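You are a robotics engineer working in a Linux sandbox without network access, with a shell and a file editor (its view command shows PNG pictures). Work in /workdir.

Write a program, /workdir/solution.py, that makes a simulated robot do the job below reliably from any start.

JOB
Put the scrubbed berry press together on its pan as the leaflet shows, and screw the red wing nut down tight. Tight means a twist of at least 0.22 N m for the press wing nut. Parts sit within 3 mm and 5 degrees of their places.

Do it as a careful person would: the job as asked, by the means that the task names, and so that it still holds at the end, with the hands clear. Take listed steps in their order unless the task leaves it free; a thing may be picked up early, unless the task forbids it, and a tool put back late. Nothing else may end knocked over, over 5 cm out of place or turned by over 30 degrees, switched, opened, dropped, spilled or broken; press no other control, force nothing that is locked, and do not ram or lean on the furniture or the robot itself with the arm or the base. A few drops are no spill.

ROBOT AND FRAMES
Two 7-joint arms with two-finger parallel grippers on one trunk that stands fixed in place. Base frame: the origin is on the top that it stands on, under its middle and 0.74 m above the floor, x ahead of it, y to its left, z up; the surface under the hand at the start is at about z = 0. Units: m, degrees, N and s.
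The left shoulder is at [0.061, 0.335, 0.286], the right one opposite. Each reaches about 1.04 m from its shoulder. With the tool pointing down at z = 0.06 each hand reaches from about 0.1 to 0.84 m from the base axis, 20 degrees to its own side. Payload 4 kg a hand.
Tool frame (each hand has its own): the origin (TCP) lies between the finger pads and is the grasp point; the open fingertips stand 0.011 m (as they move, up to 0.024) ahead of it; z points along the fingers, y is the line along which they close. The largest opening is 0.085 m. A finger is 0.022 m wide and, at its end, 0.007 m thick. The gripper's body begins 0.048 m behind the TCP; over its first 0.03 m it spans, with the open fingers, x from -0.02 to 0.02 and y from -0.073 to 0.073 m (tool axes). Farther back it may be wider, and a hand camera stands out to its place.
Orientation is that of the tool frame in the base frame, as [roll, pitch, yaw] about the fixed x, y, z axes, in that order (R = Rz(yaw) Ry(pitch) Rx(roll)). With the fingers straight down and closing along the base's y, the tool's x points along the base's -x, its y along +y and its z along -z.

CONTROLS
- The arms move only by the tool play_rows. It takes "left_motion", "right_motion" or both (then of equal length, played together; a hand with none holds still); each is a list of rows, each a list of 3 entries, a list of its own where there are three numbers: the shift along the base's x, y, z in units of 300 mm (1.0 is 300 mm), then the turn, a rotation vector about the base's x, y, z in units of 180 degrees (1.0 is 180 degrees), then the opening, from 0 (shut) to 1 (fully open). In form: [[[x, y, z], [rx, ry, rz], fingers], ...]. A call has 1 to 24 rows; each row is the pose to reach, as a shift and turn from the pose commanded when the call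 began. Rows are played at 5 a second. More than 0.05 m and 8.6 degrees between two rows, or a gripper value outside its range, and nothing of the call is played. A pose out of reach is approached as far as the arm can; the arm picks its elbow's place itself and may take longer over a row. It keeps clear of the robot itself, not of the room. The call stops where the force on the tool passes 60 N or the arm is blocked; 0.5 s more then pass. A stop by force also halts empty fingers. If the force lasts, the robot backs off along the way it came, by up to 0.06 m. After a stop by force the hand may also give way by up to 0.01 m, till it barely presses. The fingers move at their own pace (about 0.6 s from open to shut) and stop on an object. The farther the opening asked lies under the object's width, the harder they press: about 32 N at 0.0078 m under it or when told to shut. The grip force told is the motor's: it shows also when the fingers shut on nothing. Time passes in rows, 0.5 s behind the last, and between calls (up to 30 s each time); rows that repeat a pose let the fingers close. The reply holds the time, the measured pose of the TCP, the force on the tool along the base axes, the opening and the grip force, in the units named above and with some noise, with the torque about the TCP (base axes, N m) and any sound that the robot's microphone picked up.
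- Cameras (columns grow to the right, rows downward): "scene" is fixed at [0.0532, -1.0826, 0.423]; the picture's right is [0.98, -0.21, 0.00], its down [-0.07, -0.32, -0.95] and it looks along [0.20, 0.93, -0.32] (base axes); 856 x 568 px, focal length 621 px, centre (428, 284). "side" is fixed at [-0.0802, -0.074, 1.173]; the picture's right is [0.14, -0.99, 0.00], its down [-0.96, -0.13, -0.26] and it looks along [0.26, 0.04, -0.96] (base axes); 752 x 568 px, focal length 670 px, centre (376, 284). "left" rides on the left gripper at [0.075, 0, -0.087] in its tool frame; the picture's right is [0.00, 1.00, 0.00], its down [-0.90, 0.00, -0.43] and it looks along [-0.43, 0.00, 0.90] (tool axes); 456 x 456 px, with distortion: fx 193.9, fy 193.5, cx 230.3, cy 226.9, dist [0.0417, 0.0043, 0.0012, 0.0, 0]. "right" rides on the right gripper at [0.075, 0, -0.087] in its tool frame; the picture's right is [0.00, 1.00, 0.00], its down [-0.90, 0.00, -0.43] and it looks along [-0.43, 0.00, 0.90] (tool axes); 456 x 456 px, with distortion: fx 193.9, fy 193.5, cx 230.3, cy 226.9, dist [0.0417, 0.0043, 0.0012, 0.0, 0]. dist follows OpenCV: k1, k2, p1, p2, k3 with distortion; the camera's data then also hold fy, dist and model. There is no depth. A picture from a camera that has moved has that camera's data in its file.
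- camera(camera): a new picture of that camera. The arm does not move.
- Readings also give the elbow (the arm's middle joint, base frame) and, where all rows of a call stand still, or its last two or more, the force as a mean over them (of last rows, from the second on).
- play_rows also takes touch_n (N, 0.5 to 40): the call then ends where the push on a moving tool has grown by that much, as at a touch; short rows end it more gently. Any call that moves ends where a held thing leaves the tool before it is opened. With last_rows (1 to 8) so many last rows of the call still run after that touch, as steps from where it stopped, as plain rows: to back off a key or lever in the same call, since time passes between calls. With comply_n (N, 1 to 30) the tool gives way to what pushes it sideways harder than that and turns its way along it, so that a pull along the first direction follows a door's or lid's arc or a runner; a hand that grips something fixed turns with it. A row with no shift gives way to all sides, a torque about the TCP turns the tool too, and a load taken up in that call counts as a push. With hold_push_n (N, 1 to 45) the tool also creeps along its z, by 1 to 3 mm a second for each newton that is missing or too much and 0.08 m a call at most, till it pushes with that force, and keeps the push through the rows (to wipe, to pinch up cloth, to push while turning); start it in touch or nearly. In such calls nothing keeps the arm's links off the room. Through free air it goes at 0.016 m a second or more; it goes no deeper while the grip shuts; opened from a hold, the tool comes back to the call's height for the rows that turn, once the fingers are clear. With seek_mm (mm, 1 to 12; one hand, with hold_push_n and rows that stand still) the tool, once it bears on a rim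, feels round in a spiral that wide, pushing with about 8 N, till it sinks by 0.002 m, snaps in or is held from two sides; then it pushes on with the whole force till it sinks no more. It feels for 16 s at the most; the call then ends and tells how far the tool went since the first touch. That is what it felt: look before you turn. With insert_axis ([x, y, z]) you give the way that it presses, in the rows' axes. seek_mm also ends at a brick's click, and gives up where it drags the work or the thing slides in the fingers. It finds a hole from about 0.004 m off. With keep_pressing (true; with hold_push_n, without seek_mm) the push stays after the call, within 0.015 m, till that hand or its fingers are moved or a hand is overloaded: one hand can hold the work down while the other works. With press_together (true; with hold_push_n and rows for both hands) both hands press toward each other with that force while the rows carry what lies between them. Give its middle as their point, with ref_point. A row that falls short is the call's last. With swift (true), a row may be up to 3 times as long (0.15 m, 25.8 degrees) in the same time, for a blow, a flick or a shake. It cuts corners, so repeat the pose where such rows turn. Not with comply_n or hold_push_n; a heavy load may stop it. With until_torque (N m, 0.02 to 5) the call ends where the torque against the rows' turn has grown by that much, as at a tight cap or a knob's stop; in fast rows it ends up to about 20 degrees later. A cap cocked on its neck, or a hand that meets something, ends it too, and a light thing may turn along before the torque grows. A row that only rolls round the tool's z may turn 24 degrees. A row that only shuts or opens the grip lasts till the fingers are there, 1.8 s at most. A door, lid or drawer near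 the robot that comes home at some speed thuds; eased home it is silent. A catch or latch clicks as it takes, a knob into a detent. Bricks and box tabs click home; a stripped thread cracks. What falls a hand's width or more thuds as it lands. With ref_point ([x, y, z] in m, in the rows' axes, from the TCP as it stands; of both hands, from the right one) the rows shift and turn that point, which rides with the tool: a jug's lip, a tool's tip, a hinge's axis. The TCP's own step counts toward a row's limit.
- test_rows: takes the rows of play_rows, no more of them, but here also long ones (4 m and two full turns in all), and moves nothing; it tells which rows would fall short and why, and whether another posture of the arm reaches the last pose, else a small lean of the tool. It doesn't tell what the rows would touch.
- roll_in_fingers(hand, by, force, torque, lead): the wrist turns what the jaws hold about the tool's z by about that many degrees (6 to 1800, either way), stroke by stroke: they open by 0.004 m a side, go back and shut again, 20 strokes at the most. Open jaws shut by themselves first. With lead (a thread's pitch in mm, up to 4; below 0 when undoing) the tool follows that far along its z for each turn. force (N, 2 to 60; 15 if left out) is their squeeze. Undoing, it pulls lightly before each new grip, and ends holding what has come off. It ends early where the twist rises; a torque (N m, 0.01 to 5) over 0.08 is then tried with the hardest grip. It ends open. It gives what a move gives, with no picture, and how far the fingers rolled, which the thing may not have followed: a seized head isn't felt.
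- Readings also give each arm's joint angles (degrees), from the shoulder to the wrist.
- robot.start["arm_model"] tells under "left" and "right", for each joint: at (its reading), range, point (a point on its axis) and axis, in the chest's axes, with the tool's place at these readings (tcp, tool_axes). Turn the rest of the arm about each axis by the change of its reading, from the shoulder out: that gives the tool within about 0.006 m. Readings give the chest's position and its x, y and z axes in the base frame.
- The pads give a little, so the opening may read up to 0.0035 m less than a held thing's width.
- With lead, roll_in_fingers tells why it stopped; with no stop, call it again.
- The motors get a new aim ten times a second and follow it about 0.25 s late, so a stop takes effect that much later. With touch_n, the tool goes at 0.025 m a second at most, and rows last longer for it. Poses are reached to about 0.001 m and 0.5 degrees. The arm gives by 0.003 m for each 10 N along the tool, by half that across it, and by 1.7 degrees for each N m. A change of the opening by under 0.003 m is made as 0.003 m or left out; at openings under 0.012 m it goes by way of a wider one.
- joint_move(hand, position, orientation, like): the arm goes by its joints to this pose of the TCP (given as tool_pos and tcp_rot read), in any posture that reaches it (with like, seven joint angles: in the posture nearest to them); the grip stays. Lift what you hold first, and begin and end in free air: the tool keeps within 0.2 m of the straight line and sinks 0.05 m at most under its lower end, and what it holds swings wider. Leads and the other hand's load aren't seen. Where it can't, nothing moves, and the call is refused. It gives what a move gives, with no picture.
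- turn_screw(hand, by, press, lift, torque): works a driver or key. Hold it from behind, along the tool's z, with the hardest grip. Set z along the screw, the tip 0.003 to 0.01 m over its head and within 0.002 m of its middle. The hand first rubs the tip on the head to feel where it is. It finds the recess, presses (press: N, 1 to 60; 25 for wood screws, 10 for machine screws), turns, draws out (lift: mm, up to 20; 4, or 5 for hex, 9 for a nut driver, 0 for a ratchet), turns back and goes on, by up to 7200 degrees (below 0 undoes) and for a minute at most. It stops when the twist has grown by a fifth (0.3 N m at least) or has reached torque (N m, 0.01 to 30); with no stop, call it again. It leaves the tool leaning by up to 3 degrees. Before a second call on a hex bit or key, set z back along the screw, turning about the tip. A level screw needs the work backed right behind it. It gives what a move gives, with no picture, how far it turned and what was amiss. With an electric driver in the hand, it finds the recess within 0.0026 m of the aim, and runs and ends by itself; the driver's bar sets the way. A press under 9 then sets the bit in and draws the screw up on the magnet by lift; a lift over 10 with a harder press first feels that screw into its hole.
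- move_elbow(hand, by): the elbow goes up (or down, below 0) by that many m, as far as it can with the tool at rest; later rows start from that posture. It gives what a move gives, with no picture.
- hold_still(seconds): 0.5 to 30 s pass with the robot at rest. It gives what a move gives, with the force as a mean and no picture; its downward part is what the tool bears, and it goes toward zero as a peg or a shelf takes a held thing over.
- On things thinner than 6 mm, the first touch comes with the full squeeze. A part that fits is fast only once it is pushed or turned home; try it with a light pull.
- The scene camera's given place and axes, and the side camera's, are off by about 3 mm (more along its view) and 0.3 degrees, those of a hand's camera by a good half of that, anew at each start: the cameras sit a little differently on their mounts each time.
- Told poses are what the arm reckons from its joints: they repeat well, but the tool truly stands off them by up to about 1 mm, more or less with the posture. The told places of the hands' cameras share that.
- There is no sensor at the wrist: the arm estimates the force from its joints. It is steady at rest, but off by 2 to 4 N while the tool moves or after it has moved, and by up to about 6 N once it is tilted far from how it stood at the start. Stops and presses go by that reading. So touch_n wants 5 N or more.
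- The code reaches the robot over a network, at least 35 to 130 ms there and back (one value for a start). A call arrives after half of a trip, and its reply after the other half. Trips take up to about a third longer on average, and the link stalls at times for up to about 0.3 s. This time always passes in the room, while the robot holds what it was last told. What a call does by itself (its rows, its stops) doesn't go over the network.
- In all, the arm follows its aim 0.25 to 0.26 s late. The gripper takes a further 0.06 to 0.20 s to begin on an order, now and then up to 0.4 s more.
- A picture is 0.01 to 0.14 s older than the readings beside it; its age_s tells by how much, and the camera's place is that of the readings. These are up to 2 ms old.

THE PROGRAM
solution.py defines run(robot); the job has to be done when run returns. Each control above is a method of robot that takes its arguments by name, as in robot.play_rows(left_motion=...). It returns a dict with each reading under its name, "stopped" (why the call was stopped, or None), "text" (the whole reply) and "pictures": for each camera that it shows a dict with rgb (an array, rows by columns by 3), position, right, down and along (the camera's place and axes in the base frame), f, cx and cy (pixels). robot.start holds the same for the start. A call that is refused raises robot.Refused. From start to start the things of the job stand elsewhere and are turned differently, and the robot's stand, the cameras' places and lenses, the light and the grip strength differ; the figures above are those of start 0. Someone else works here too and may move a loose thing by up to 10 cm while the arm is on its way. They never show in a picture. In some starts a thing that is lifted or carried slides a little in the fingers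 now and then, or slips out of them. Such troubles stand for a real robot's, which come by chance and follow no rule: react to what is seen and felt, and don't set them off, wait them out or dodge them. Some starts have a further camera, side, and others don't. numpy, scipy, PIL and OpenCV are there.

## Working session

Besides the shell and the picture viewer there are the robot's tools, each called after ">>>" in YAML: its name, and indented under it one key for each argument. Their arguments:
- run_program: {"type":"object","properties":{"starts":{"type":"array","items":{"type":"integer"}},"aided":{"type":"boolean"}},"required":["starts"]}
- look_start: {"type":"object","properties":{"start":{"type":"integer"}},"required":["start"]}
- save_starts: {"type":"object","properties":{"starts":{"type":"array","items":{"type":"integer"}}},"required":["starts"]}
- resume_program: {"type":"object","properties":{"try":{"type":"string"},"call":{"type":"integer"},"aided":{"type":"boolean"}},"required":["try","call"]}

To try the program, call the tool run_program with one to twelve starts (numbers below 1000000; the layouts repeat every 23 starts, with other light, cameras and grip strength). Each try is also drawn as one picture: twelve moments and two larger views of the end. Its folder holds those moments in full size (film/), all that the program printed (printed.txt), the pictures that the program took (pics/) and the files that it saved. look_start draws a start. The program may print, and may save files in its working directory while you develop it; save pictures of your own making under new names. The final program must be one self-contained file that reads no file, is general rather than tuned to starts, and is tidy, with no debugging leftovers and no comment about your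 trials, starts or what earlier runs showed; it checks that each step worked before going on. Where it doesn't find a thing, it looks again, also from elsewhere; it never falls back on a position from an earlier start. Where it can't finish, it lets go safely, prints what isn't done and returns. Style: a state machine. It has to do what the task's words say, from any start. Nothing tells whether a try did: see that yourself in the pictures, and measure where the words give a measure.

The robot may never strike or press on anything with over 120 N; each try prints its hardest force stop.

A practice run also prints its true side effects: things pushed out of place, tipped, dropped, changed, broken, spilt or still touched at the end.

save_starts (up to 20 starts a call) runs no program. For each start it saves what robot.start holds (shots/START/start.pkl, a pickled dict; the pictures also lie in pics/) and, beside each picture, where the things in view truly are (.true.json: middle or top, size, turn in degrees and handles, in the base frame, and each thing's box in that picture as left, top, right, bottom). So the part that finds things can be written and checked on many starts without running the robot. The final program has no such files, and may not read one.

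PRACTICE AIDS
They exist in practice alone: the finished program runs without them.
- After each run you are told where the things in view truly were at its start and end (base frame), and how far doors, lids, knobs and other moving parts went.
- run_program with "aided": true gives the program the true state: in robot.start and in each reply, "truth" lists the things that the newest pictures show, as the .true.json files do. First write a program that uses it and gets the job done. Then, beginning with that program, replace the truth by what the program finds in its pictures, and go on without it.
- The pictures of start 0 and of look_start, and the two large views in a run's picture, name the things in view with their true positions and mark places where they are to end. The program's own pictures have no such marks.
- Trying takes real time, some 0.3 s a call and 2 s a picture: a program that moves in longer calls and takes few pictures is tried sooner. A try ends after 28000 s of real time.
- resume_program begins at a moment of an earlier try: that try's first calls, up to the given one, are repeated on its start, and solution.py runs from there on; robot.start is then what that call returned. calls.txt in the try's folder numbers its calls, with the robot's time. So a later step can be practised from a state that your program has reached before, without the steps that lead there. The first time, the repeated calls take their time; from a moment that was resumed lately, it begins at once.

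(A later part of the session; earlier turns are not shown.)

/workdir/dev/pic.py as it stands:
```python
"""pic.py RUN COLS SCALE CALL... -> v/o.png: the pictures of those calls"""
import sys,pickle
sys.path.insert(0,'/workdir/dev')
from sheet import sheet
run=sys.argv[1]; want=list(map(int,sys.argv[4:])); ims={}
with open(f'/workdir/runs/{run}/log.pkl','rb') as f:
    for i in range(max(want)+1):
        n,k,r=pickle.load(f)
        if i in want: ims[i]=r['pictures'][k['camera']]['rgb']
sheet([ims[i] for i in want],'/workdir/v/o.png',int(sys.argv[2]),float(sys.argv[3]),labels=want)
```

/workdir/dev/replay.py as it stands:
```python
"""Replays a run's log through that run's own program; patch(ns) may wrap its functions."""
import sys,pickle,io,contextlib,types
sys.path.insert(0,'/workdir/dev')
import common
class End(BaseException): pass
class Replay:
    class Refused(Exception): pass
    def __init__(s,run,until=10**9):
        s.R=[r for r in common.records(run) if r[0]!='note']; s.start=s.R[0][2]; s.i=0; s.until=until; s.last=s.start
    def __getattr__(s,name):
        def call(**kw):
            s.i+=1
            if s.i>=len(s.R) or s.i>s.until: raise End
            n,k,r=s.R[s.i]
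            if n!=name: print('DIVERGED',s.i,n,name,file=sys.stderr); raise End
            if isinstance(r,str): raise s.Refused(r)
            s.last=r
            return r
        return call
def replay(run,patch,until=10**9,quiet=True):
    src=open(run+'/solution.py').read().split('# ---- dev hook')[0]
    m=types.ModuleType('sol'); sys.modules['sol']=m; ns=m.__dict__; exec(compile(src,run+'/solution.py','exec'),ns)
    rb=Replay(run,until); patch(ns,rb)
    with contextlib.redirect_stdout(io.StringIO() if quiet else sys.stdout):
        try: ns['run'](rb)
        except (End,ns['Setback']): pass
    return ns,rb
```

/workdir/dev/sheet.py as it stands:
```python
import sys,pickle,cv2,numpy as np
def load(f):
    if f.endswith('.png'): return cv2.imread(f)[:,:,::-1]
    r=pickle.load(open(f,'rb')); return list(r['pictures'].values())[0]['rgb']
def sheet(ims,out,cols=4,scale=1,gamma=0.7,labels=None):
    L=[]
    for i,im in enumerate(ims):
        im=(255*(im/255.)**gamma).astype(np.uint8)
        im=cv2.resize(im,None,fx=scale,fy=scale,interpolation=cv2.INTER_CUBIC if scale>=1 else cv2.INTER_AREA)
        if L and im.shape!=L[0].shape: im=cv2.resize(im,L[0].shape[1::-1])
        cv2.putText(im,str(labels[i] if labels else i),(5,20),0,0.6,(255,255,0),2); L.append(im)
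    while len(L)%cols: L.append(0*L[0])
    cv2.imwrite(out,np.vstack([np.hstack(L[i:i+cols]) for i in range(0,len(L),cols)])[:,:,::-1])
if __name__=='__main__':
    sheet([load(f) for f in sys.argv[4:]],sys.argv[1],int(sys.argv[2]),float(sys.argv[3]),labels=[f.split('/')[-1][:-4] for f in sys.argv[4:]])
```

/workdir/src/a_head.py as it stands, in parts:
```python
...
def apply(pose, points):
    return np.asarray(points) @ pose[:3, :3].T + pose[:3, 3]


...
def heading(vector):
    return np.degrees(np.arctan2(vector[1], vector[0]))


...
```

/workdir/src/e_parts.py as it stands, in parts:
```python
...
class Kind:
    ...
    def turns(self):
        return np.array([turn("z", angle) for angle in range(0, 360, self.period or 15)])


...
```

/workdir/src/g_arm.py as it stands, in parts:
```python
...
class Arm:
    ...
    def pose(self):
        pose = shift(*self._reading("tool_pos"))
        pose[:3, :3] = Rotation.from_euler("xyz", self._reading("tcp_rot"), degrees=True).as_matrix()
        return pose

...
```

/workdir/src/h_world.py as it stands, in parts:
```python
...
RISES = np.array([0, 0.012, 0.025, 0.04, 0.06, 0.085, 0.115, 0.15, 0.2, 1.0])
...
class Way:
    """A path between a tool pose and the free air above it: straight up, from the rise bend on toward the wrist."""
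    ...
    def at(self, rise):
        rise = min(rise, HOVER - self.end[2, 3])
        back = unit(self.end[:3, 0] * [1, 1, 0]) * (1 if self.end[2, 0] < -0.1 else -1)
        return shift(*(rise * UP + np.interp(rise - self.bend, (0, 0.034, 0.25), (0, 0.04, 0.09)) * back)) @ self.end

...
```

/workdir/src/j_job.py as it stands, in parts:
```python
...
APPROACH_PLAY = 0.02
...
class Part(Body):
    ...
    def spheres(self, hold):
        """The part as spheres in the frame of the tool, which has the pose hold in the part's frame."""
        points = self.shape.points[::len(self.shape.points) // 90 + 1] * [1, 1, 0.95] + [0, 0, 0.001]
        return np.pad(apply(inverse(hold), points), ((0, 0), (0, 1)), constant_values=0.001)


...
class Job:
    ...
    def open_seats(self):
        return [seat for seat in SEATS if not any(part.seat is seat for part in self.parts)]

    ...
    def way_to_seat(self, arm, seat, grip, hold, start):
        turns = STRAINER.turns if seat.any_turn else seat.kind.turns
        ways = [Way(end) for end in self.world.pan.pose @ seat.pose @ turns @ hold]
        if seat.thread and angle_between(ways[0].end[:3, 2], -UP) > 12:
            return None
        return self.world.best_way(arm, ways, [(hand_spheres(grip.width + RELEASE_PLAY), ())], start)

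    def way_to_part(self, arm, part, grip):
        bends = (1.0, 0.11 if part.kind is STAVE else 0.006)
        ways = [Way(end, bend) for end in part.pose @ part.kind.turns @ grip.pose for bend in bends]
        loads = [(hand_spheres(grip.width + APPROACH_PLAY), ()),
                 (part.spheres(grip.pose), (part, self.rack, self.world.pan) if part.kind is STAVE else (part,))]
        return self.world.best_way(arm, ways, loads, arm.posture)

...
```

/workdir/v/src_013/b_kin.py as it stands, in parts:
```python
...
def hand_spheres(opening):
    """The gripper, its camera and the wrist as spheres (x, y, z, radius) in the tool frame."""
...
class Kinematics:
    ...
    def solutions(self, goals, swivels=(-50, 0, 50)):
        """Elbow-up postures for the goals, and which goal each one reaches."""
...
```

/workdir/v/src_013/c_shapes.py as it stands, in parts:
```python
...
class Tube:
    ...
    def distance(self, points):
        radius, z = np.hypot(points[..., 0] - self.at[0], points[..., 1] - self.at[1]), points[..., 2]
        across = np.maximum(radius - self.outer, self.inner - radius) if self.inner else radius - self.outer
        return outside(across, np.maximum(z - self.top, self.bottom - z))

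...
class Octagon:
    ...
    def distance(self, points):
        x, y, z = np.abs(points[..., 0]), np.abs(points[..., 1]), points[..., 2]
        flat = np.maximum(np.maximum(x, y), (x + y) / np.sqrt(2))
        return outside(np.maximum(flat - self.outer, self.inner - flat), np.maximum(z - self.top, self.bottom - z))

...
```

```bash
cd /workdir; cat > dev/t11.py <<'E'
"""why no grip, at the end of a run"""
from replay import *
import numpy as np
run=sys.argv[1]; J=[]
def patch(ns,rb):
    f=ns['Job'].__init__
    def g(s,r): J.append(s); f(s,r)
    ns['Job'].__init__=g
    def gu(s): raise End
    ns['Job'].give_up=gu
ns,rb=replay(run,patch); j=J[0]; globals().update({k:v for k,v in ns.items() if not k.startswith('__')}); w=j.world
pickle.dump(dict(pan=w.pan.pose,leaf=w.furniture[-1].pose,parts=[(p.kind.name,p.pose) for p in j.parts],rack=j.rack.pose),open('/workdir/v/end_%s.pkl'%run.split('/')[-1],'wb'))
part=next(p for p in j.parts if p.kind is j.open_seats[0].kind and not p.seat)
print(part.kind.name,part.pose[:3,3],heading(part.pose[:2,0]),'pan',w.pan.pose[:2,3],'leaf',w.furniture[-1].pose[:2,3],heading(w.furniture[-1].pose[:2,0]))
names=dict(zip(map(id,w.furniture+[w.pan]),['trunk','lbase','rbase','leaf','pan']))
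for a in j.arms:
  for g,grip in enumerate(part.kind.grips):
    way=j.way_to_part(a,part,grip); print(a.hand,g,'way',way and round(way.cost,2),'onward',way and bool(j.way_to_seat(a,j.open_seats[0],grip,grip.pose,way.top)))
    for end in (part.pose@part.kind.turns@grip.pose)[:2]:
        sp=hand_spheres(grip.width+APPROACH_PLAY); way=Way(end); C=np.array([apply(way.at(r),sp[:,:3]) for r in RISES])
        hg=min((round((b.distance(C)-sp[:,3]).min()*1e3),names.get(id(b),'thing')) for b in w.furniture+[w.pan]+w.things)
        q,_=a.kinematics.solutions(end[None]); lg=None
        if len(q):
            L=a.kinematics.spheres(q,sp)[1]; lg=max(min((round((b.distance(l[:,:3])-l[:,3]).min()*1e3),names.get(id(b),'thing')) for b in w.furniture+[w.pan] if b is not a.base) for l in L)
        ps=part.spheres(grip.pose); C=np.array([apply(way.at(r),ps[:,:3]) for r in RISES])
        pg=min((round((b.distance(C)-ps[:,3]).min()*1e3),names.get(id(b),'thing')) for b in w.furniture+[w.pan]+w.things if b is not part)
        print('    ',hg,lg,pg,round(heading(end[:2,0])))
E
python3 dev/t11.py runs/016_start8 > v/a.txt & python3 dev/t11.py runs/016_start14 > v/b.txt; wait; cat v/a.txt v/b.txt
```

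```text
Traceback (most recent call last):
  File "/workdir/dev/t11.py", line 12, in <module>
    pickle.dump(dict(pan=w.pan.pose,leaf=w.furniture[-1].pose,parts=[(p.kind.name,p.pose) for p in j.parts],rack=j.rack.pose),open('/workdir/v/end_%s.pkl'%run.split('/')[-1],'wb'))
                                                                                                                                                           ^^^^^^^^^
AttributeError: 'function' object has no attribute 'split'
Traceback (most recent call last):
  File "/workdir/dev/t11.py", line 12, in <module>
    pickle.dump(dict(pan=w.pan.pose,leaf=w.furniture[-1].pose,parts=[(p.kind.name,p.pose) for p in j.parts],rack=j.rack.pose),open('/workdir/v/end_%s.pkl'%run.split('/')[-1],'wb'))
                                                                                                                                                           ^^^^^^^^^
AttributeError: 'function' object has no attribute 'split'
```

```bash
cd /workdir; sed -i "s/run.split('\/')/sys.argv[1].split('\/')/" dev/t11.py; for s in 1 5 6 12; do grep -A1 "until_torque': 0.45" runs/016_start$s/printed.txt | grep -E "torque grew" | sed -E 's/\{.stopped.*//; s/\[0\.3[^F]*F/F/' | cut -c1-200; done; python3 dev/t11.py runs/016_start8 > v/a.txt & python3 dev/t11.py runs/016_start14 > v/b.txt; wait; cat v/a.txt v/b.txt
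```

```text
   #660 1229.8s(1421) play_ r 24 {'until_torque': 0.45} F [-0.1, 1.1, -1.1] T [-0.08, -0.26, 0.78] w 0.0352 22.6 q [66, 12, 32, 118, -8, 52, 22] stopped in row 24 (right hand): the torque grew by the 
   #646 1191.5s(1368) play_ r 24 {'until_torque': 0.45} F [-1.9, -0.5, 0.0] T [-0.14, -0.27, 1.31] w 0.0348 30.8 q [45, 30, -20, 89, 12, 63, 88] stopped in row 23 (right hand): the torque grew by the 
   #640 1221.0s(1398) play_ r 24 {'until_torque': 0.45} F [0.6, 1.4, -0.8] T [-0.44, -0.17, 1.11] w 0.0352 22.4 q [62, 28, 6, 90, -4, 62, -3] stopped in row 23 (right hand): the torque grew by the amo
   #672 1288.4s(1454) play_ r 24 {'until_torque': 0.45} F [-0.6, -2.0, -0.7] T [0.17, -0.16, 1.03] w 0.0347 31.0 q [70, 20, 26, 106, -10, 56, -18] stopped in row 24 (right hand): the torque grew by th
wing nut [ 0.3636 -0.1696  0.    ] 45.78251478412038 pan [ 0.314  -0.0265] leaf [0.5512 0.0713] 0.7692693548081652
left 0 way None onward None
     (-10, 'pan') (144, 'pan') (11, 'pan') 46
     (-10, 'pan') (144, 'pan') (12, 'pan') -134
left 1 way None onward None
     (-10, 'pan') (118, 'rbase') (11, 'pan') 46
     (-11, 'pan') (126, 'pan') (12, 'pan') -134
left 2 way None onward None
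     (-11, 'pan') (126, 'pan') (11, 'pan') 46
     (-10, 'pan') (118, 'rbase') (12, 'pan') -134
left 3 way None onward None
     (-1, 'pan') (36, 'rbase') (11, 'pan') 46
     (-11, 'pan') (106, 'leaf') (12, 'pan') -134
right 0 way None onward None
     (-10, 'pan') (144, 'pan') (11, 'pan') 46
     (-10, 'pan') (144, 'pan') (12, 'pan') -134
right 1 way None onward None
     (-10, 'pan') None (11, 'pan') 46
     (-11, 'pan') (126, 'pan') (12, 'pan') -134
right 2 way None onward None
     (-11, 'pan') (126, 'pan') (11, 'pan') 46
     (-10, 'pan') None (12, 'pan') -134
right 3 way None onward None
     (-1, 'pan') None (11, 'pan') 46
     (-11, 'pan') (106, 'leaf') (12, 'pan') -134
wing nut [ 0.3845 -0.1236 -0.    ] 66.70038221176956 pan [ 0.2648 -0.0256] leaf [0.494  0.0332] -3.1686166734751726
left 0 way None onward None
     (-10, 'pan') (147, 'pan') (23, 'pan') 67
     (-10, 'pan') (147, 'pan') (24, 'pan') -113
left 1 way None onward None
     (-10, 'pan') (165, 'pan') (23, 'pan') 67
     (-7, 'pan') (142, 'pan') (24, 'pan') -113
left 2 way None onward None
     (-7, 'pan') (142, 'pan') (23, 'pan') 67
     (-10, 'pan') (165, 'pan') (24, 'pan') -113
left 3 way None onward None
     (-6, 'pan') (111, 'rbase') (23, 'pan') 67
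     (-11, 'pan') (93, 'leaf') (24, 'pan') -113
right 0 way None onward None
     (-10, 'pan') (146, 'pan') (23, 'pan') 67
     (-10, 'pan') (147, 'pan') (24, 'pan') -113
right 1 way None onward None
     (-10, 'pan') (182, 'pan') (23, 'pan') 67
     (-7, 'pan') (142, 'pan') (24, 'pan') -113
right 2 way None onward None
     (-7, 'pan') (142, 'pan') (23, 'pan') 67
     (-10, 'pan') (182, 'pan') (24, 'pan') -113
right 3 way None onward None
     (-6, 'pan') None (23, 'pan') 67
     (-11, 'pan') (93, 'leaf') (24, 'pan') -113
```

```bash
cd /workdir; grep -v -E '^$|^   #|^      pan' runs/016_start14/printed.txt | awk '/CHOOSE hoop/{f=1} f' | cut -c1-130 | head -48; echo; for s in 1 2 5 6 8 12 13; do grep -E 'sight hoop' runs/016_start$s/printed.txt | tail -1; done; grep -B3 -A8 PROBE runs/016_start8/printed.txt | grep '^@' | cut -c1-120
```

```text
@423 CHOOSE hoop 14 left grip 0 slant 0 cost 1.0 [388.9, 411.8] cpu 59
@429 sight hoop True [0.69, 381.0] [0.5, 0.5] err [1.4, 0.4, 0.0] tilt 0
@431 sight hoop True [0.67, 409.0] [0.1, -0.1] err [1.5, 0.2, 0.0] tilt 0
@433 sight hoop True [0.72, 352.0] [0.0, -0.3] err [1.5, -0.1, 0.0] tilt 0
@440 inhand 0.0
@444 inhand 15.5 err [0.5, -0.6, 29.7] tilt 0
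@449 release hoop off [-0.4, 0.1, -3.8]
@453 sight hoop False [0.33, 347.0] [0.0, 0.0] err [0.5, 0.5, 11.3] tilt 0
Setback in check: the hoop is not seen in its place
@461 found hoop []
@485 found hoop [[0.389, 0.412]]
@485 CHOOSE hoop 14 left grip 1 slant 0 cost 1.0 [388.7, 411.6] cpu 79
@491 sight hoop True [0.6, 382.0] [0.2, 0.9] err [0.9, 0.5, 0.0] tilt 0
@493 sight hoop True [0.59, 408.0] [0.1, -0.1] err [1.0, 0.4, 0.0] tilt 0
@495 sight hoop True [0.6, 347.0] [-0.1, -0.0] err [1.0, 0.3, 0.0] tilt 0
@502 inhand 0.0
@504 inhand 15.5
@509 release hoop off [-0.0, 0.2, -4.8]
@513 sight hoop False [0.31, 355.0] [0.0, 0.0] err [0.6, 0.4, 11.0] tilt 0
Setback in check: the hoop is not seen in its place
@521 found hoop []
@541 found hoop [[0.389, 0.412]]
@541 CHOOSE hoop 14 right grip 2 slant 1 cost 1.2 [389.3, 412.1] cpu 100
@545 sight hoop True [0.64, 342.0] [-0.4, -1.4] err [1.0, -1.3, 0.0] tilt 0
@547 sight hoop True [0.62, 354.0] [-0.3, -0.0] err [0.7, -1.3, 0.0] tilt 0
@549 sight hoop True [0.63, 322.0] [-0.1, -0.2] err [0.6, -1.5, 0.0] tilt 0
@556 inhand 0.0
@560 inhand 0.0
@565 release hoop off [-0.1, 0.4, -4.0]
@569 sight hoop True [0.49, 275.0] [4.8, 2.3] err [4.7, 2.7, 11.1] tilt 0
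Setback in check: the hoop is not seen in its place
@578 found hoop []
@599 found hoop [[0.389, 0.412]]
@599 CHOOSE hoop 14 left grip 2 slant 0 cost 0.8 [389.0, 411.9] cpu 119
@602 sight hoop True [0.81, 319.0] [0.1, 0.2] err [1.1, 0.1, 0.0] tilt 0
@604 sight hoop True [0.8, 313.0] [0.2, 0.1] err [1.3, 0.1, 0.0] tilt 0
@606 sight hoop True [0.82, 311.0] [0.1, 0.0] err [1.4, 0.2, 0.0] tilt 0
@613 inhand 0.0 err [-0.3, 0.5, -0.3] tilt 0
@617 inhand 0.0 err [0.4, 0.3, -0.1] tilt 1
@623 release hoop off [-0.6, -1.3, 0.0]
@627 sight hoop True [0.76, 271.0] [0.2, -1.2] err [0.3, -0.9, 0.1] tilt 0
@628 CHOOSE collar 15 left grip 1 slant 1 cost 1.0 [373.9, -478.6] cpu 121
@631 sight collar True [0.88, 83.0] [0.2, 0.3] err [0.1, -0.3, 0.0] tilt 0
@633 sight collar True [0.89, 83.0] [0.0, -0.2] err [0.1, -0.6, 0.0] tilt 0
@635 sight collar True [0.9, 83.0] [-0.1, -0.1] err [-0.0, -0.7, 0.0] tilt 0
@641 inhand 0.0 err [-0.2, 0.1, -1.1] tilt 0
@645 inhand 0.0 err [-0.2, 0.2, -0.8] tilt 0
@650 release collar off [0.3, 0.1, -0.5]

@460 sight hoop True [0.87, 262.0] [0.3, 0.2] err [0.2, 0.7, 0.1] tilt 0
@451 sight hoop True [0.79, 376.0] [0.6, 0.1] err [-0.7, 0.4, 0.2] tilt 0
@459 sight hoop True [0.83, 446.0] [-0.6, -0.3] err [0.5, -0.5, 0.4] tilt 0
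@454 sight hoop True [0.83, 375.0] [0.7, -0.7] err [0.7, 0.9, 0.3] tilt 0
@502 sight hoop True [0.8, 376.0] [-0.4, 0.0] err [0.3, -0.1, 0.2] tilt 0
@454 sight hoop True [0.8, 268.0] [0.6, -0.8] err [-0.2, 0.1, 0.1] tilt 0
@503 sight hoop True [0.79, 378.0] [0.3, -0.7] err [0.5, -0.2, 0.3] tilt 0
@453 inhand 1.5 err [-0.8, 0.5, -3.3] tilt 0
@453 PROBE 0.1641
@460 inhand 0.0 err [-0.8, 0.3, -3.5] tilt 1
@460 PROBE 0.1649
@466 release stave off [0.7, 0.5, -3.0]
```

```bash
cd /workdir; grep -E '^   #(43[0-7]|49[4-9]|55[0-2]|60[5-9]) ' runs/016_start14/printed.txt | grep -v camera | cut -c1-190; python3 dev/pic.py 016_start14 3 1.0 433 495 549 606 440 613
```

```text
   #430 736.7s(878) play_ l 10 {'touch_n': 7.0} [0.4514, 0.4004, 0.0928] [-180.0, 0.1, 79.0] F [1.3, 0.3, 1.2] T [-0.06, 0.21, 0.03] w 0.0239 0.2 q [-10, 30, 1, 113, -1, 38, -68]   
   #432 739.7s(881) play_ l 10 {'touch_n': 7.0} [0.4513, 0.4001, 0.0477] [-180.0, 0.1, 79.0] F [0.4, 1.1, 0.9] T [-0.1, 0.09, 0.02] w 0.0239 0.0 q [-10, 35, 1, 115, -1, 30, -67]   
   #434 741.5s(883) play_ l 3  [0.4513, 0.4002, 0.0478] [-180.0, 0.1, 79.0] F [0.5, 1.1, 1.0] T [-0.11, 0.1, 0.02] w 0.0 24.0 q [-10, 35, 1, 115, -1, 30, -67]   
   #435 743.1s(884) play_ l 5  [0.4513, 0.4004, 0.0884] [-180.0, 0.1, 79.0] F [-0.4, 0.8, -0.5] T [-0.16, -0.06, 0.0] w 0.0 23.7 q [-10, 30, 1, 114, -1, 37, -67]   
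   #436 745.1s(886) play_ l 6  [0.4507, 0.3996, 0.3105] [-180.0, 0.1, 79.0] F [-0.1, 1.6, -0.3] T [-0.23, 0.1, 0.07] w 0.0 23.7 q [-8, 13, 3, 92, -1, 76, -68]   
   #437 747.6s(888) joint l 0 {'like': [28, 17, 2, 85, 0, 78, -66]} [0.4454, 0.1341, 0.3116] [180.0, -0.1, 39.4] F [0.6, 2.3, 0.9] T [-0.26, 0.07, -0.1] w 0.0 24.1 q [28, 17, 1, 85, 0, 78, -
   #494 880.5s(1009) play_ l 10 {'touch_n': 7.0} [0.4508, 0.4, 0.0481] [-180.0, 0.1, -101.0] F [-0.3, 0.5, 1.8] T [0.0, -0.13, 0.09] w 0.0236 0.0 q [-11, 35, -1, 115, 2, 30, 110]   
   #496 882.6s(1012) play_ l 3  [0.4509, 0.4, 0.0483] [-179.9, 0.1, -101.0] F [-0.2, 0.5, 1.8] T [0.0, -0.12, 0.1] w 0.0 24.9 q [-11, 35, -1, 115, 2, 30, 110]   
   #497 884.2s(1013) play_ l 5  [0.4508, 0.4001, 0.0889] [-179.9, 0.1, -101.1] F [0.5, 1.3, -0.6] T [-0.17, 0.08, -0.11] w 0.0 24.2 q [-11, 30, 0, 114, 0, 36, 111]   
   #498 886.1s(1014) play_ l 6  [0.4501, 0.3995, 0.3101] [-179.8, 0.1, -101.0] F [-0.1, 1.2, -0.2] T [-0.1, -0.03, 0.05] w 0.0 25.2 q [-12, 12, -2, 92, 0, 76, 111]   
   #499 888.5s(1016) joint l 0 {'like': [26, 17, -1, 85, 0, 78, 113]} [0.4455, 0.1339, 0.3109] [179.9, 0.1, -140.3] F [0.5, 1.2, 0.7] T [-0.13, 0.13, 0.02] w 0.0 25.0 q [24, 18, -4, 85, 1, 7
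   #550 996.7s(1114) play_ r 3  [0.42, 0.3558, 0.0502] [-180.0, -19.9, 34.0] F [-0.8, 0.6, 0.8] T [0.02, 0.0, -0.12] w 0.0 24.9 q [67, 67, 2, 43, 11, 54, -38]   
   #551 998.7s(1115) play_ r 7  [0.3868, 0.333, 0.091] [180.0, -20.0, 34.0] F [0.6, 0.6, -1.6] T [0.1, 0.15, -0.15] w 0.0 25.3 q [69, 59, 2, 54, 12, 51, -40]   
   #552 1000.6s(1117) play_ r 6  [0.3445, 0.305, 0.3095] [-180.0, -19.8, 34.1] F [-0.8, -1.3, -1.9] T [0.35, 0.07, -0.06] w 0.0 25.2 q [72, 44, 2, 43, 11, 77, -38]   
   #605 1104.9s(1212) play_ l 10 {'touch_n': 7.0} [0.4444, 0.4434, 0.0501] [-179.9, -19.8, 123.8] F [-1.3, 1.6, 1.6] T [-0.38, -0.3, 0.12] w 0.0236 0.1 q [-2, 40, 2, 107, 22, 45, -137]   
   #607 1107.0s(1214) play_ l 3  [0.4445, 0.4436, 0.0504] [-180.0, -19.7, 123.8] F [-1.7, 1.9, 2.0] T [-0.33, -0.34, 0.13] w 0.0042 27.8 q [-2, 40, 2, 107, 22, 45, -137]   
   #608 1108.6s(1216) play_ l 5  [0.4443, 0.4427, 0.0907] [179.9, -19.8, 123.9] F [0.0, 1.5, -1.8] T [-0.06, -0.21, -0.05] w 0.0042 27.1 q [-3, 36, 0, 105, 22, 51, -136]   
   #609 1110.6s(1218) play_ l 6  [0.4446, 0.443, 0.3104] [-179.9, -20.0, 123.7] F [-0.9, 0.4, -1.3] T [-0.07, -0.32, 0.04] w 0.0042 27.7 q [-4, 20, -1, 85, 17, 86, -124]   
```

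View /workdir/v/o.png

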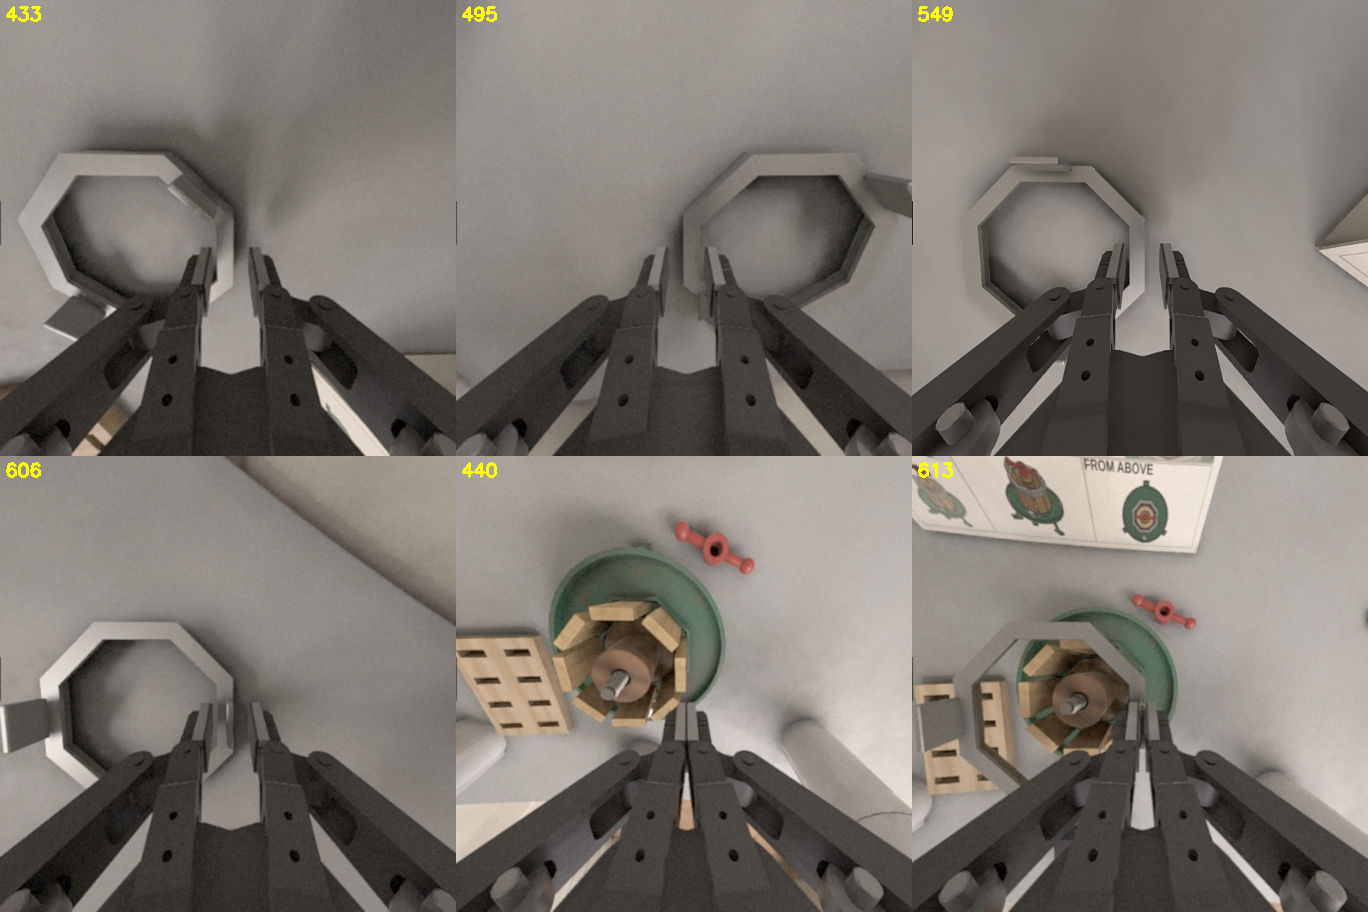

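```bash
cd /workdir; grep -v -E '^$|^      pan' runs/016_start8/printed.txt | awk '/^@29[0-9] CHOOSE|^@28[0-9] CHOOSE/{f=1} f{print; n++} n>34{exit}' | grep -v camera | cut -c1-175 | sed -E 's/T \[[^]]*\] //'; grep -v -E '^$|^   #|^      pan' runs/016_start8/printed.txt | awk '/^@43[0-9] CHOOSE/{f=1} f{print; n++} n>13{exit}' | cut -c1-150
```

```text
@293 CHOOSE stave 8 left grip 3 slant 0 cost 0.8 [273.0, 257.1] cpu 50
   #294 557.9s(689) joint l 0 {'like': [-2, 17, -64, 107, 28, 99, 18]} [0.2732, 0.2489, 0.3105] [-179.8, 34.9, -88.7] F [-0.8, 0.7, 0.0] w 0.04 0.1 q [0,
   #295 559.4s(690) play_ l 5  [0.2724, 0.2486, 0.1643] [-179.9, 35.1, -88.7] F [-2.1, 0.0, 1.0] w 0.0851 0.0 q [12, 33, -53, 122, 38, 79, -1]   
@296 sight stave True [0.82, 96.0] [-0.0, -0.3] err [-0.2, 0.1, -0.5] tilt 0
   #297 561.0s(692) play_ l 4 {'touch_n': 7.0} [0.2734, 0.248, 0.1492] [-179.9, 35.0, -88.7] F [0.8, 0.7, 0.5] w 0.0297 0.1 q [13, 35, -52, 123, 40, 77, 
@298 sight stave True [0.77, 96.0] [0.1, 0.1] err [-0.1, -0.0, -0.5] tilt 0
   #299 564.1s(695) play_ l 11 {'touch_n': 7.0} [0.2732, 0.2488, 0.1038] [-179.9, 35.0, -88.7] F [0.1, 0.1, 0.7] w 0.0297 0.1 q [16, 42, -48, 125, 46, 72, 
@300 sight stave True [0.71, 96.0] [0.0, 0.1] err [0.0, -0.1, -0.5] tilt 0
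   #301 566.0s(698) play_ l 3  [0.2734, 0.2488, 0.1041] [-179.9, 35.0, -88.7] F [0.1, 0.0, 0.9] w 0.0099 29.2 q [16, 42, -48, 125, 46, 72, -10]   
   #302 567.6s(699) play_ l 5  [0.2731, 0.2486, 0.1448] [-179.9, 34.9, -88.6] F [-0.4, 0.1, -1.0] w 0.0099 28.6 q [13, 36, -52, 123, 40, 76, -4]   
   #303 569.2s(701) play_ l 5  [0.2725, 0.2487, 0.3107] [-179.9, 34.9, -88.7] F [-0.5, 0.6, -0.1] w 0.0099 28.7 q [0, 16, -61, 107, 28, 98, 20]   
   #304 572.5s(705) joint l 0 {'like': [42, 28, -58, 94, 59, 84, 68]} [0.3053, -0.0831, 0.3095] [180.0, 35.0, 180.0] F [1.3, 3.0, 0.9] w 0.0099 28.1 q [
   #305 573.9s(707) play_ l 4  [0.3054, -0.0822, 0.2063] [180.0, 35.0, 180.0] F [1.5, 2.0, 2.4] w 0.0099 29.3 q [47, 35, -51, 104, 66, 74, 54]   
@306 inhand 15.5 err [-0.6, -0.2, 3.2] tilt 1
   #307 575.4s(709) play_ l 4  [0.3071, -0.0813, 0.2008] [179.9, 35.0, 180.0] F [0.4, 2.0, 2.3] w 0.0099 28.7 q [47, 36, -51, 105, 67, 73, 53]   
@308 inhand 2.0 err [-0.3, -0.2, 0.7] tilt 1
   #309 576.9s(711) play_ l 4  [0.3074, -0.0814, 0.1926] [180.0, 35.0, 180.0] F [-0.3, 1.9, 2.7] w 0.0099 28.9 q [47, 37, -50, 105, 68, 73, 52]   
   #310 579.4s(714) play_ l 10 {'touch_n': 7.0} [0.3077, -0.0818, 0.1783] [180.0, 35.0, 180.0] F [0.6, 2.1, 1.9] w 0.0099 28.8 q [48, 38, -49, 106, 69, 72,
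   #311 580.9s(716) play_ l 3 {'touch_n': 7.0} [0.3078, -0.0818, 0.1716] [180.0, 35.0, 180.0] F [0.4, 0.8, 3.1] w 0.0099 29.2 q [48, 39, -48, 107, 70, 71,
   #312 582.3s(717) play_ l 3 {'touch_n': 7.0} [0.3077, -0.0823, 0.1715] [180.0, 35.0, 180.0] F [0.3, 1.2, 2.6] w 0.0099 28.3 q [48, 39, -48, 107, 70, 71,
@312 release stave off [0.6, -1.2, 0.6]
   #313 583.7s(718) play_ l 3  [0.3075, -0.0812, 0.1717] [180.0, 35.0, 179.5] F [0.6, 0.6, 0.7] w 0.0179 0.2 q [48, 38, -48, 107, 70, 71, 49]   
   #314 585.2s(720) play_ l 5  [0.3079, -0.0813, 0.2114] [180.0, 34.9, 179.5] F [-0.5, 1.7, 0.2] w 0.0179 0.0 q [46, 34, -51, 104, 66, 73, 55]   
   #315 586.2s(721) play_ l 2  [0.3072, -0.0814, 0.242] [180.0, 34.9, 179.6] F [0.2, 0.7, 2.1] w 0.04 0.0 q [45, 32, -52, 102, 63, 75, 60]   
@316 sight stave True [0.85, 67.0] [-1.0, -0.1] err [-0.6, -0.3, -0.2] tilt 0
   #317 587.3s(722) play_ l 2  [0.3071, -0.0798, 0.3105] [-179.9, 34.9, 179.6] F [0.0, 2.2, 1.8] w 0.04 0.3 q [43, 26, -55, 94, 57, 81, 70]   
@317 CHOOSE stave 9 right grip 0 slant 0 cost 0.8 [182.5, 189.1] cpu 53
   #318 590.9s(726) joint l 0 {'like': [21, -2, -27, 75, 29, 68, 70]} [0.467, 0.064, 0.5925] [-133.1, 13.7, -114.0] F [1.0, 0.1, 1.6] w 0.04 0.1 q [19, -2,
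   #319 593.3s(728) joint l 0 {'like': [0, -30, 0, 55, 0, 55, 70]} [0.2868, 0.3282, 0.989] [-79.6, -20.4, -93.6] F [1.1, 1.8, 1.1] w 0.04 0.0 q [0, -30,
@432 CHOOSE stave 13 right grip 2 slant 0 cost 0.7 [135.8, 187.4] cpu 60
@435 sight stave True [0.56, 90.0] [0.1, -0.5] err [-1.1, 0.2, -0.5] tilt 0
@437 sight stave True [0.58, 92.0] [0.0, -0.0] err [-1.1, 0.2, -0.5] tilt 0
@439 sight stave True [0.74, 96.0] [0.1, -0.2] err [-1.3, 0.0, -0.5] tilt 0
@445 inhand 0.0 err [-1.9, 0.8, -0.2] tilt 0
@449 inhand 2.0 err [-1.9, 1.0, -1.7] tilt 0
@453 inhand 1.5 err [-0.8, 0.5, -3.3] tilt 0
@453 PROBE 0.1641
@460 inhand 0.0 err [-0.8, 0.3, -3.5] tilt 1
@460 PROBE 0.1649
@466 release stave off [0.7, 0.5, -3.0]
@470 sight stave True [0.63, 85.0] [2.6, 2.8] err [1.1, -0.9, -0.1] tilt 0
@471 CHOOSE hoop 14 left grip 0 slant 0 cost 1.0 [434.3, 348.6] cpu 62
@477 sight hoop True [0.78, 379.0] [-0.5, -0.3] err [-0.1, 0.4, 0.0] tilt 0
```

```bash
cd /workdir; cat > dev/collect2.py <<'E'
"""collect2.py RUNS -> v/survey_RUN.pkl: the job's state after take_stock (views as plain data)"""
from replay import *
import numpy as np
for run in sys.argv[1:]:
    out={}
    def patch(ns,rb):
        V=ns['View']; f=V.__init__
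        def g(s,picture,lens,tool,opening): s.raw=(picture,lens,tool,opening); f(s,picture,lens,tool,opening)
        V.__init__=g
        def stock(s):
            out.update(views=[(v.raw[0],v.raw[1].mount,v.raw[1].cast,v.raw[2],v.raw[3]) for v in s.views],pan=s.world.pan.pose,truth=rb.start.get('truth')); raise End
        ns['Job'].take_stock=stock
    replay(run,patch); pickle.dump(out,open('/workdir/v/survey_%s.pkl'%run.split('/')[-1],'wb')); print(run,len(out['views']))
E
sed -n 1,150p src/d_view.py; (python3 dev/collect2.py runs/016_start{0,1,2,5,6} & python3 dev/collect2.py runs/016_start{7,8,12,13,14}; wait)
```

```text
# ---------------------------------------------------------------- pictures and edge fitting

RAY_STEPS = np.concatenate([np.geomspace(0.001, 0.01, 6, endpoint=False), np.arange(0.01, 0.21, 0.004)])


def lookup(image, pixels):
    """The image's values at pixels of any array shape; zero outside."""
    flat = np.ascontiguousarray(np.clip(pixels, -9, 9000), np.float32).reshape(-1, 2)
    grid = np.pad(flat, ((0, -len(flat) % 512 or 512), (0, 0))).reshape(-1, 512, 2)
    values = cv2.remap(image, grid, None, cv2.INTER_LINEAR).reshape((-1,) + image.shape[2:])
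    return values[:len(flat)].reshape(pixels.shape[:-1] + image.shape[2:])


def blurred(image, sigma):
    return cv2.GaussianBlur(image, (0, 0), sigma)


def hand_outlines(opening):
    """The corners of convex pieces that cover the gripper, in the tool frame."""
    y, tip = opening / 2, fingertip(opening)
    sections = [[(0.011, y, y + 0.008, tip), (0.011, y, y + 0.014, tip - 0.038)],
                [(0.014, y + 0.001, y + 0.016, tip - 0.036), (0.02, y + 0.001, y + 0.035, tip - 0.046)],
                [(0.02, y + 0.001, y + 0.035, tip - 0.044), (0.02, 0.006, 0.08, -0.075)],
                [(0.009, 0, 0.022, -0.048), (0.016, 0, 0.035, -0.068)]]
    return [np.array([(x, side * y, z) for half, near, far, z in piece for x in (-half, half) for y in (near, far)])
            for piece in sections for side in (-1, 1)]


def camera_pose(picture):
    pose = np.eye(4)
    axes = np.column_stack([picture["right"], picture["down"], picture["along"]])
    pose[:3, :3], pose[:3, 3] = Rotation.from_matrix(axes).as_matrix(), picture["position"]
    return pose


@dataclass
class Lens:
    """A hand camera: its place on the tool and its colour cast."""
    mount: np.ndarray
    cast: np.ndarray = field(default_factory=lambda: np.zeros(2))


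class View:
    """A picture of a hand camera."""

    def __init__(self, picture, lens, tool, opening):
        self.lens, self.tool = lens, tool
        self.focal = np.array([picture["f"], picture.get("fy", picture["f"])])
        self.centre = np.array([picture["cx"], picture["cy"]]) - 0.25
        self.distortion = np.array(picture.get("dist", np.zeros(5)), float)
        self.image = blurred(picture["rgb"].astype(np.float32), 0.6)
        self.clear = self.uncovered(apply(self.tool, corners) for corners in hand_outlines(opening))
        self.lines = self._line_directions()

    def uncovered(self, hulls):
        """1 at the pixels that none of the convex hulls covers, else 0."""
        mask = np.zeros(self.image.shape[:2], np.uint8)
        mask[3:-3, 3:-3] = 1
        for corners in hulls:
            corners = corners[(corners - self.eye) @ self.camera[:3, 2] > 0.005]
            if len(corners):
                cv2.fillConvexPoly(mask, cv2.convexHull(self.project(corners).round().astype(np.int32)), 0)
        return cv2.erode(mask, np.ones((5, 5))).astype(np.float32)

    def _line_directions(self):
        """For each pixel the doubled angle of its gradient, as a vector that nears length 1 on a distinct edge."""
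        level = blurred(self.image.mean(axis=2), 3)[..., None] + 25
        dx, dy = (cv2.Sobel(self.image, cv2.CV_32F, *order) / (8 * level) for order in ((1, 0), (0, 1)))
        doubled = blurred(np.dstack([(dx * dx - dy * dy).mean(axis=2), (2 * dx * dy).mean(axis=2)]), 0.7)
        return doubled / (length(doubled)[..., None] + 0.02 ** 2)

    @cached_property
    def busy(self):
        """For each pixel how much edge there is about it (0 to 1)."""
        return blurred(length(self.lines), 1.5)

    @cached_property
    def glints(self):
        """Near 1 about small bright spots, else 0."""
        grey = self.image.mean(axis=2)
        ground = cv2.morphologyEx(grey, cv2.MORPH_OPEN, cv2.getStructuringElement(cv2.MORPH_ELLIPSE, (21, 21)))
        ground = np.maximum(ground, cv2.medianBlur(grey.astype(np.uint8), 41))
        return cv2.dilate(np.clip((grey / (ground + 1) - 1.05) / 0.25, 0, 1), np.ones((7, 7)))

    @property
    def camera(self):
        return self.tool @ self.lens.mount

    @property
    def eye(self):
        return self.camera[:3, 3]

    def project(self, points):
        camera = self.camera
        local = (points - camera[:3, 3]) @ camera[:3, :3]
        x, y = np.moveaxis(np.clip(local[..., :2] / np.maximum(local[..., 2:], 1e-4), -4, 4), -1, 0)
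        k1, k2, p1, p2, k3 = self.distortion
        r2 = x * x + y * y
        radial = 1 + r2 * (k1 + r2 * (k2 + r2 * k3))
        bent = np.stack([x * radial + 2 * p1 * x * y + p2 * (r2 + 2 * x * x),
                         y * radial + 2 * p2 * x * y + p1 * (r2 + 2 * y * y)], axis=-1)
        return bent * self.focal + self.centre

    def hues(self, points):
        """How much redder than green and how much greener than blue the points look; the table has (0, 0)."""
        return -np.diff(np.log(lookup(self.image, self.project(points)) + 8), axis=-1) - self.lens.cast

    def sees(self, points):
        return lookup(self.clear, self.project(points)) > 0.99

    def outline(self, points, directions):
        """Where edge points fall in the picture, and the edges' normals there."""
        pixels = self.project(points)
        along = unit(self.project(points + 1e-4 * directions) - pixels)
        return pixels, along[..., ::-1] * [1, -1]

    def agreement(self, pixels, normals):
        """Near 1 where the picture has an edge with that normal, about 0 on blank or cluttered ground."""
        x, y = normals[..., 0], normals[..., 1]
        found = lookup(self.lines, pixels)
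        return found[..., 0] * (x * x - y * y) + found[..., 1] * 2 * x * y

    def nearest_edges(self, pixels, normals, reach):
        """How far along each normal the picture's edge lies, in pixels, and how distinct it is (0 to 1)."""
        offsets = np.arange(-reach - 1, reach + 1.01, 0.5)
        probes = pixels[:, None] + offsets[:, None] * normals[:, None]
        along = (normals[:, ::-1] * [1, -1])[:, None]
        profile = sum(lookup(self.image, probes + step * along) for step in (-1, 0, 1)) / 3
        slope = length(profile[:, 2:] - profile[:, :-2]) / (np.sqrt(3) * (profile.mean(axis=(1, 2))[:, None] + 25))
        before, here, after, offsets = slope[:, :-2], slope[:, 1:-1], slope[:, 2:], offsets[2:-2]
        merit = ((here >= before) & (here > after)) * here / (here + 0.06) * np.exp(-(offsets / reach) ** 2)
        best = np.arange(len(pixels)), merit.argmax(axis=1)
        before, here, after = before[best], here[best], after[best]
        fine = np.clip(0.25 * (before - after) / np.minimum(before + after - 2 * here, -1e-9), -0.25, 0.25)
        return offsets[best[1]] + fine, (merit[best] > 0) * here ** 2 / (here ** 2 + 0.025 ** 2)


@dataclass(eq=False)
class Body:
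    """A shape at a pose."""
    shape: Shape
    pose: np.ndarray

    @property
    def middle(self):
        return apply(self.pose, self.shape.middle)

    @property
runs/016_start7 16
runs/016_start8 16
runs/016_start12 16
runs/016_start13 16
runs/016_start14 16
runs/016_start0 16
runs/016_start1 16
runs/016_start2 16
runs/016_start5 16
runs/016_start6 16
```

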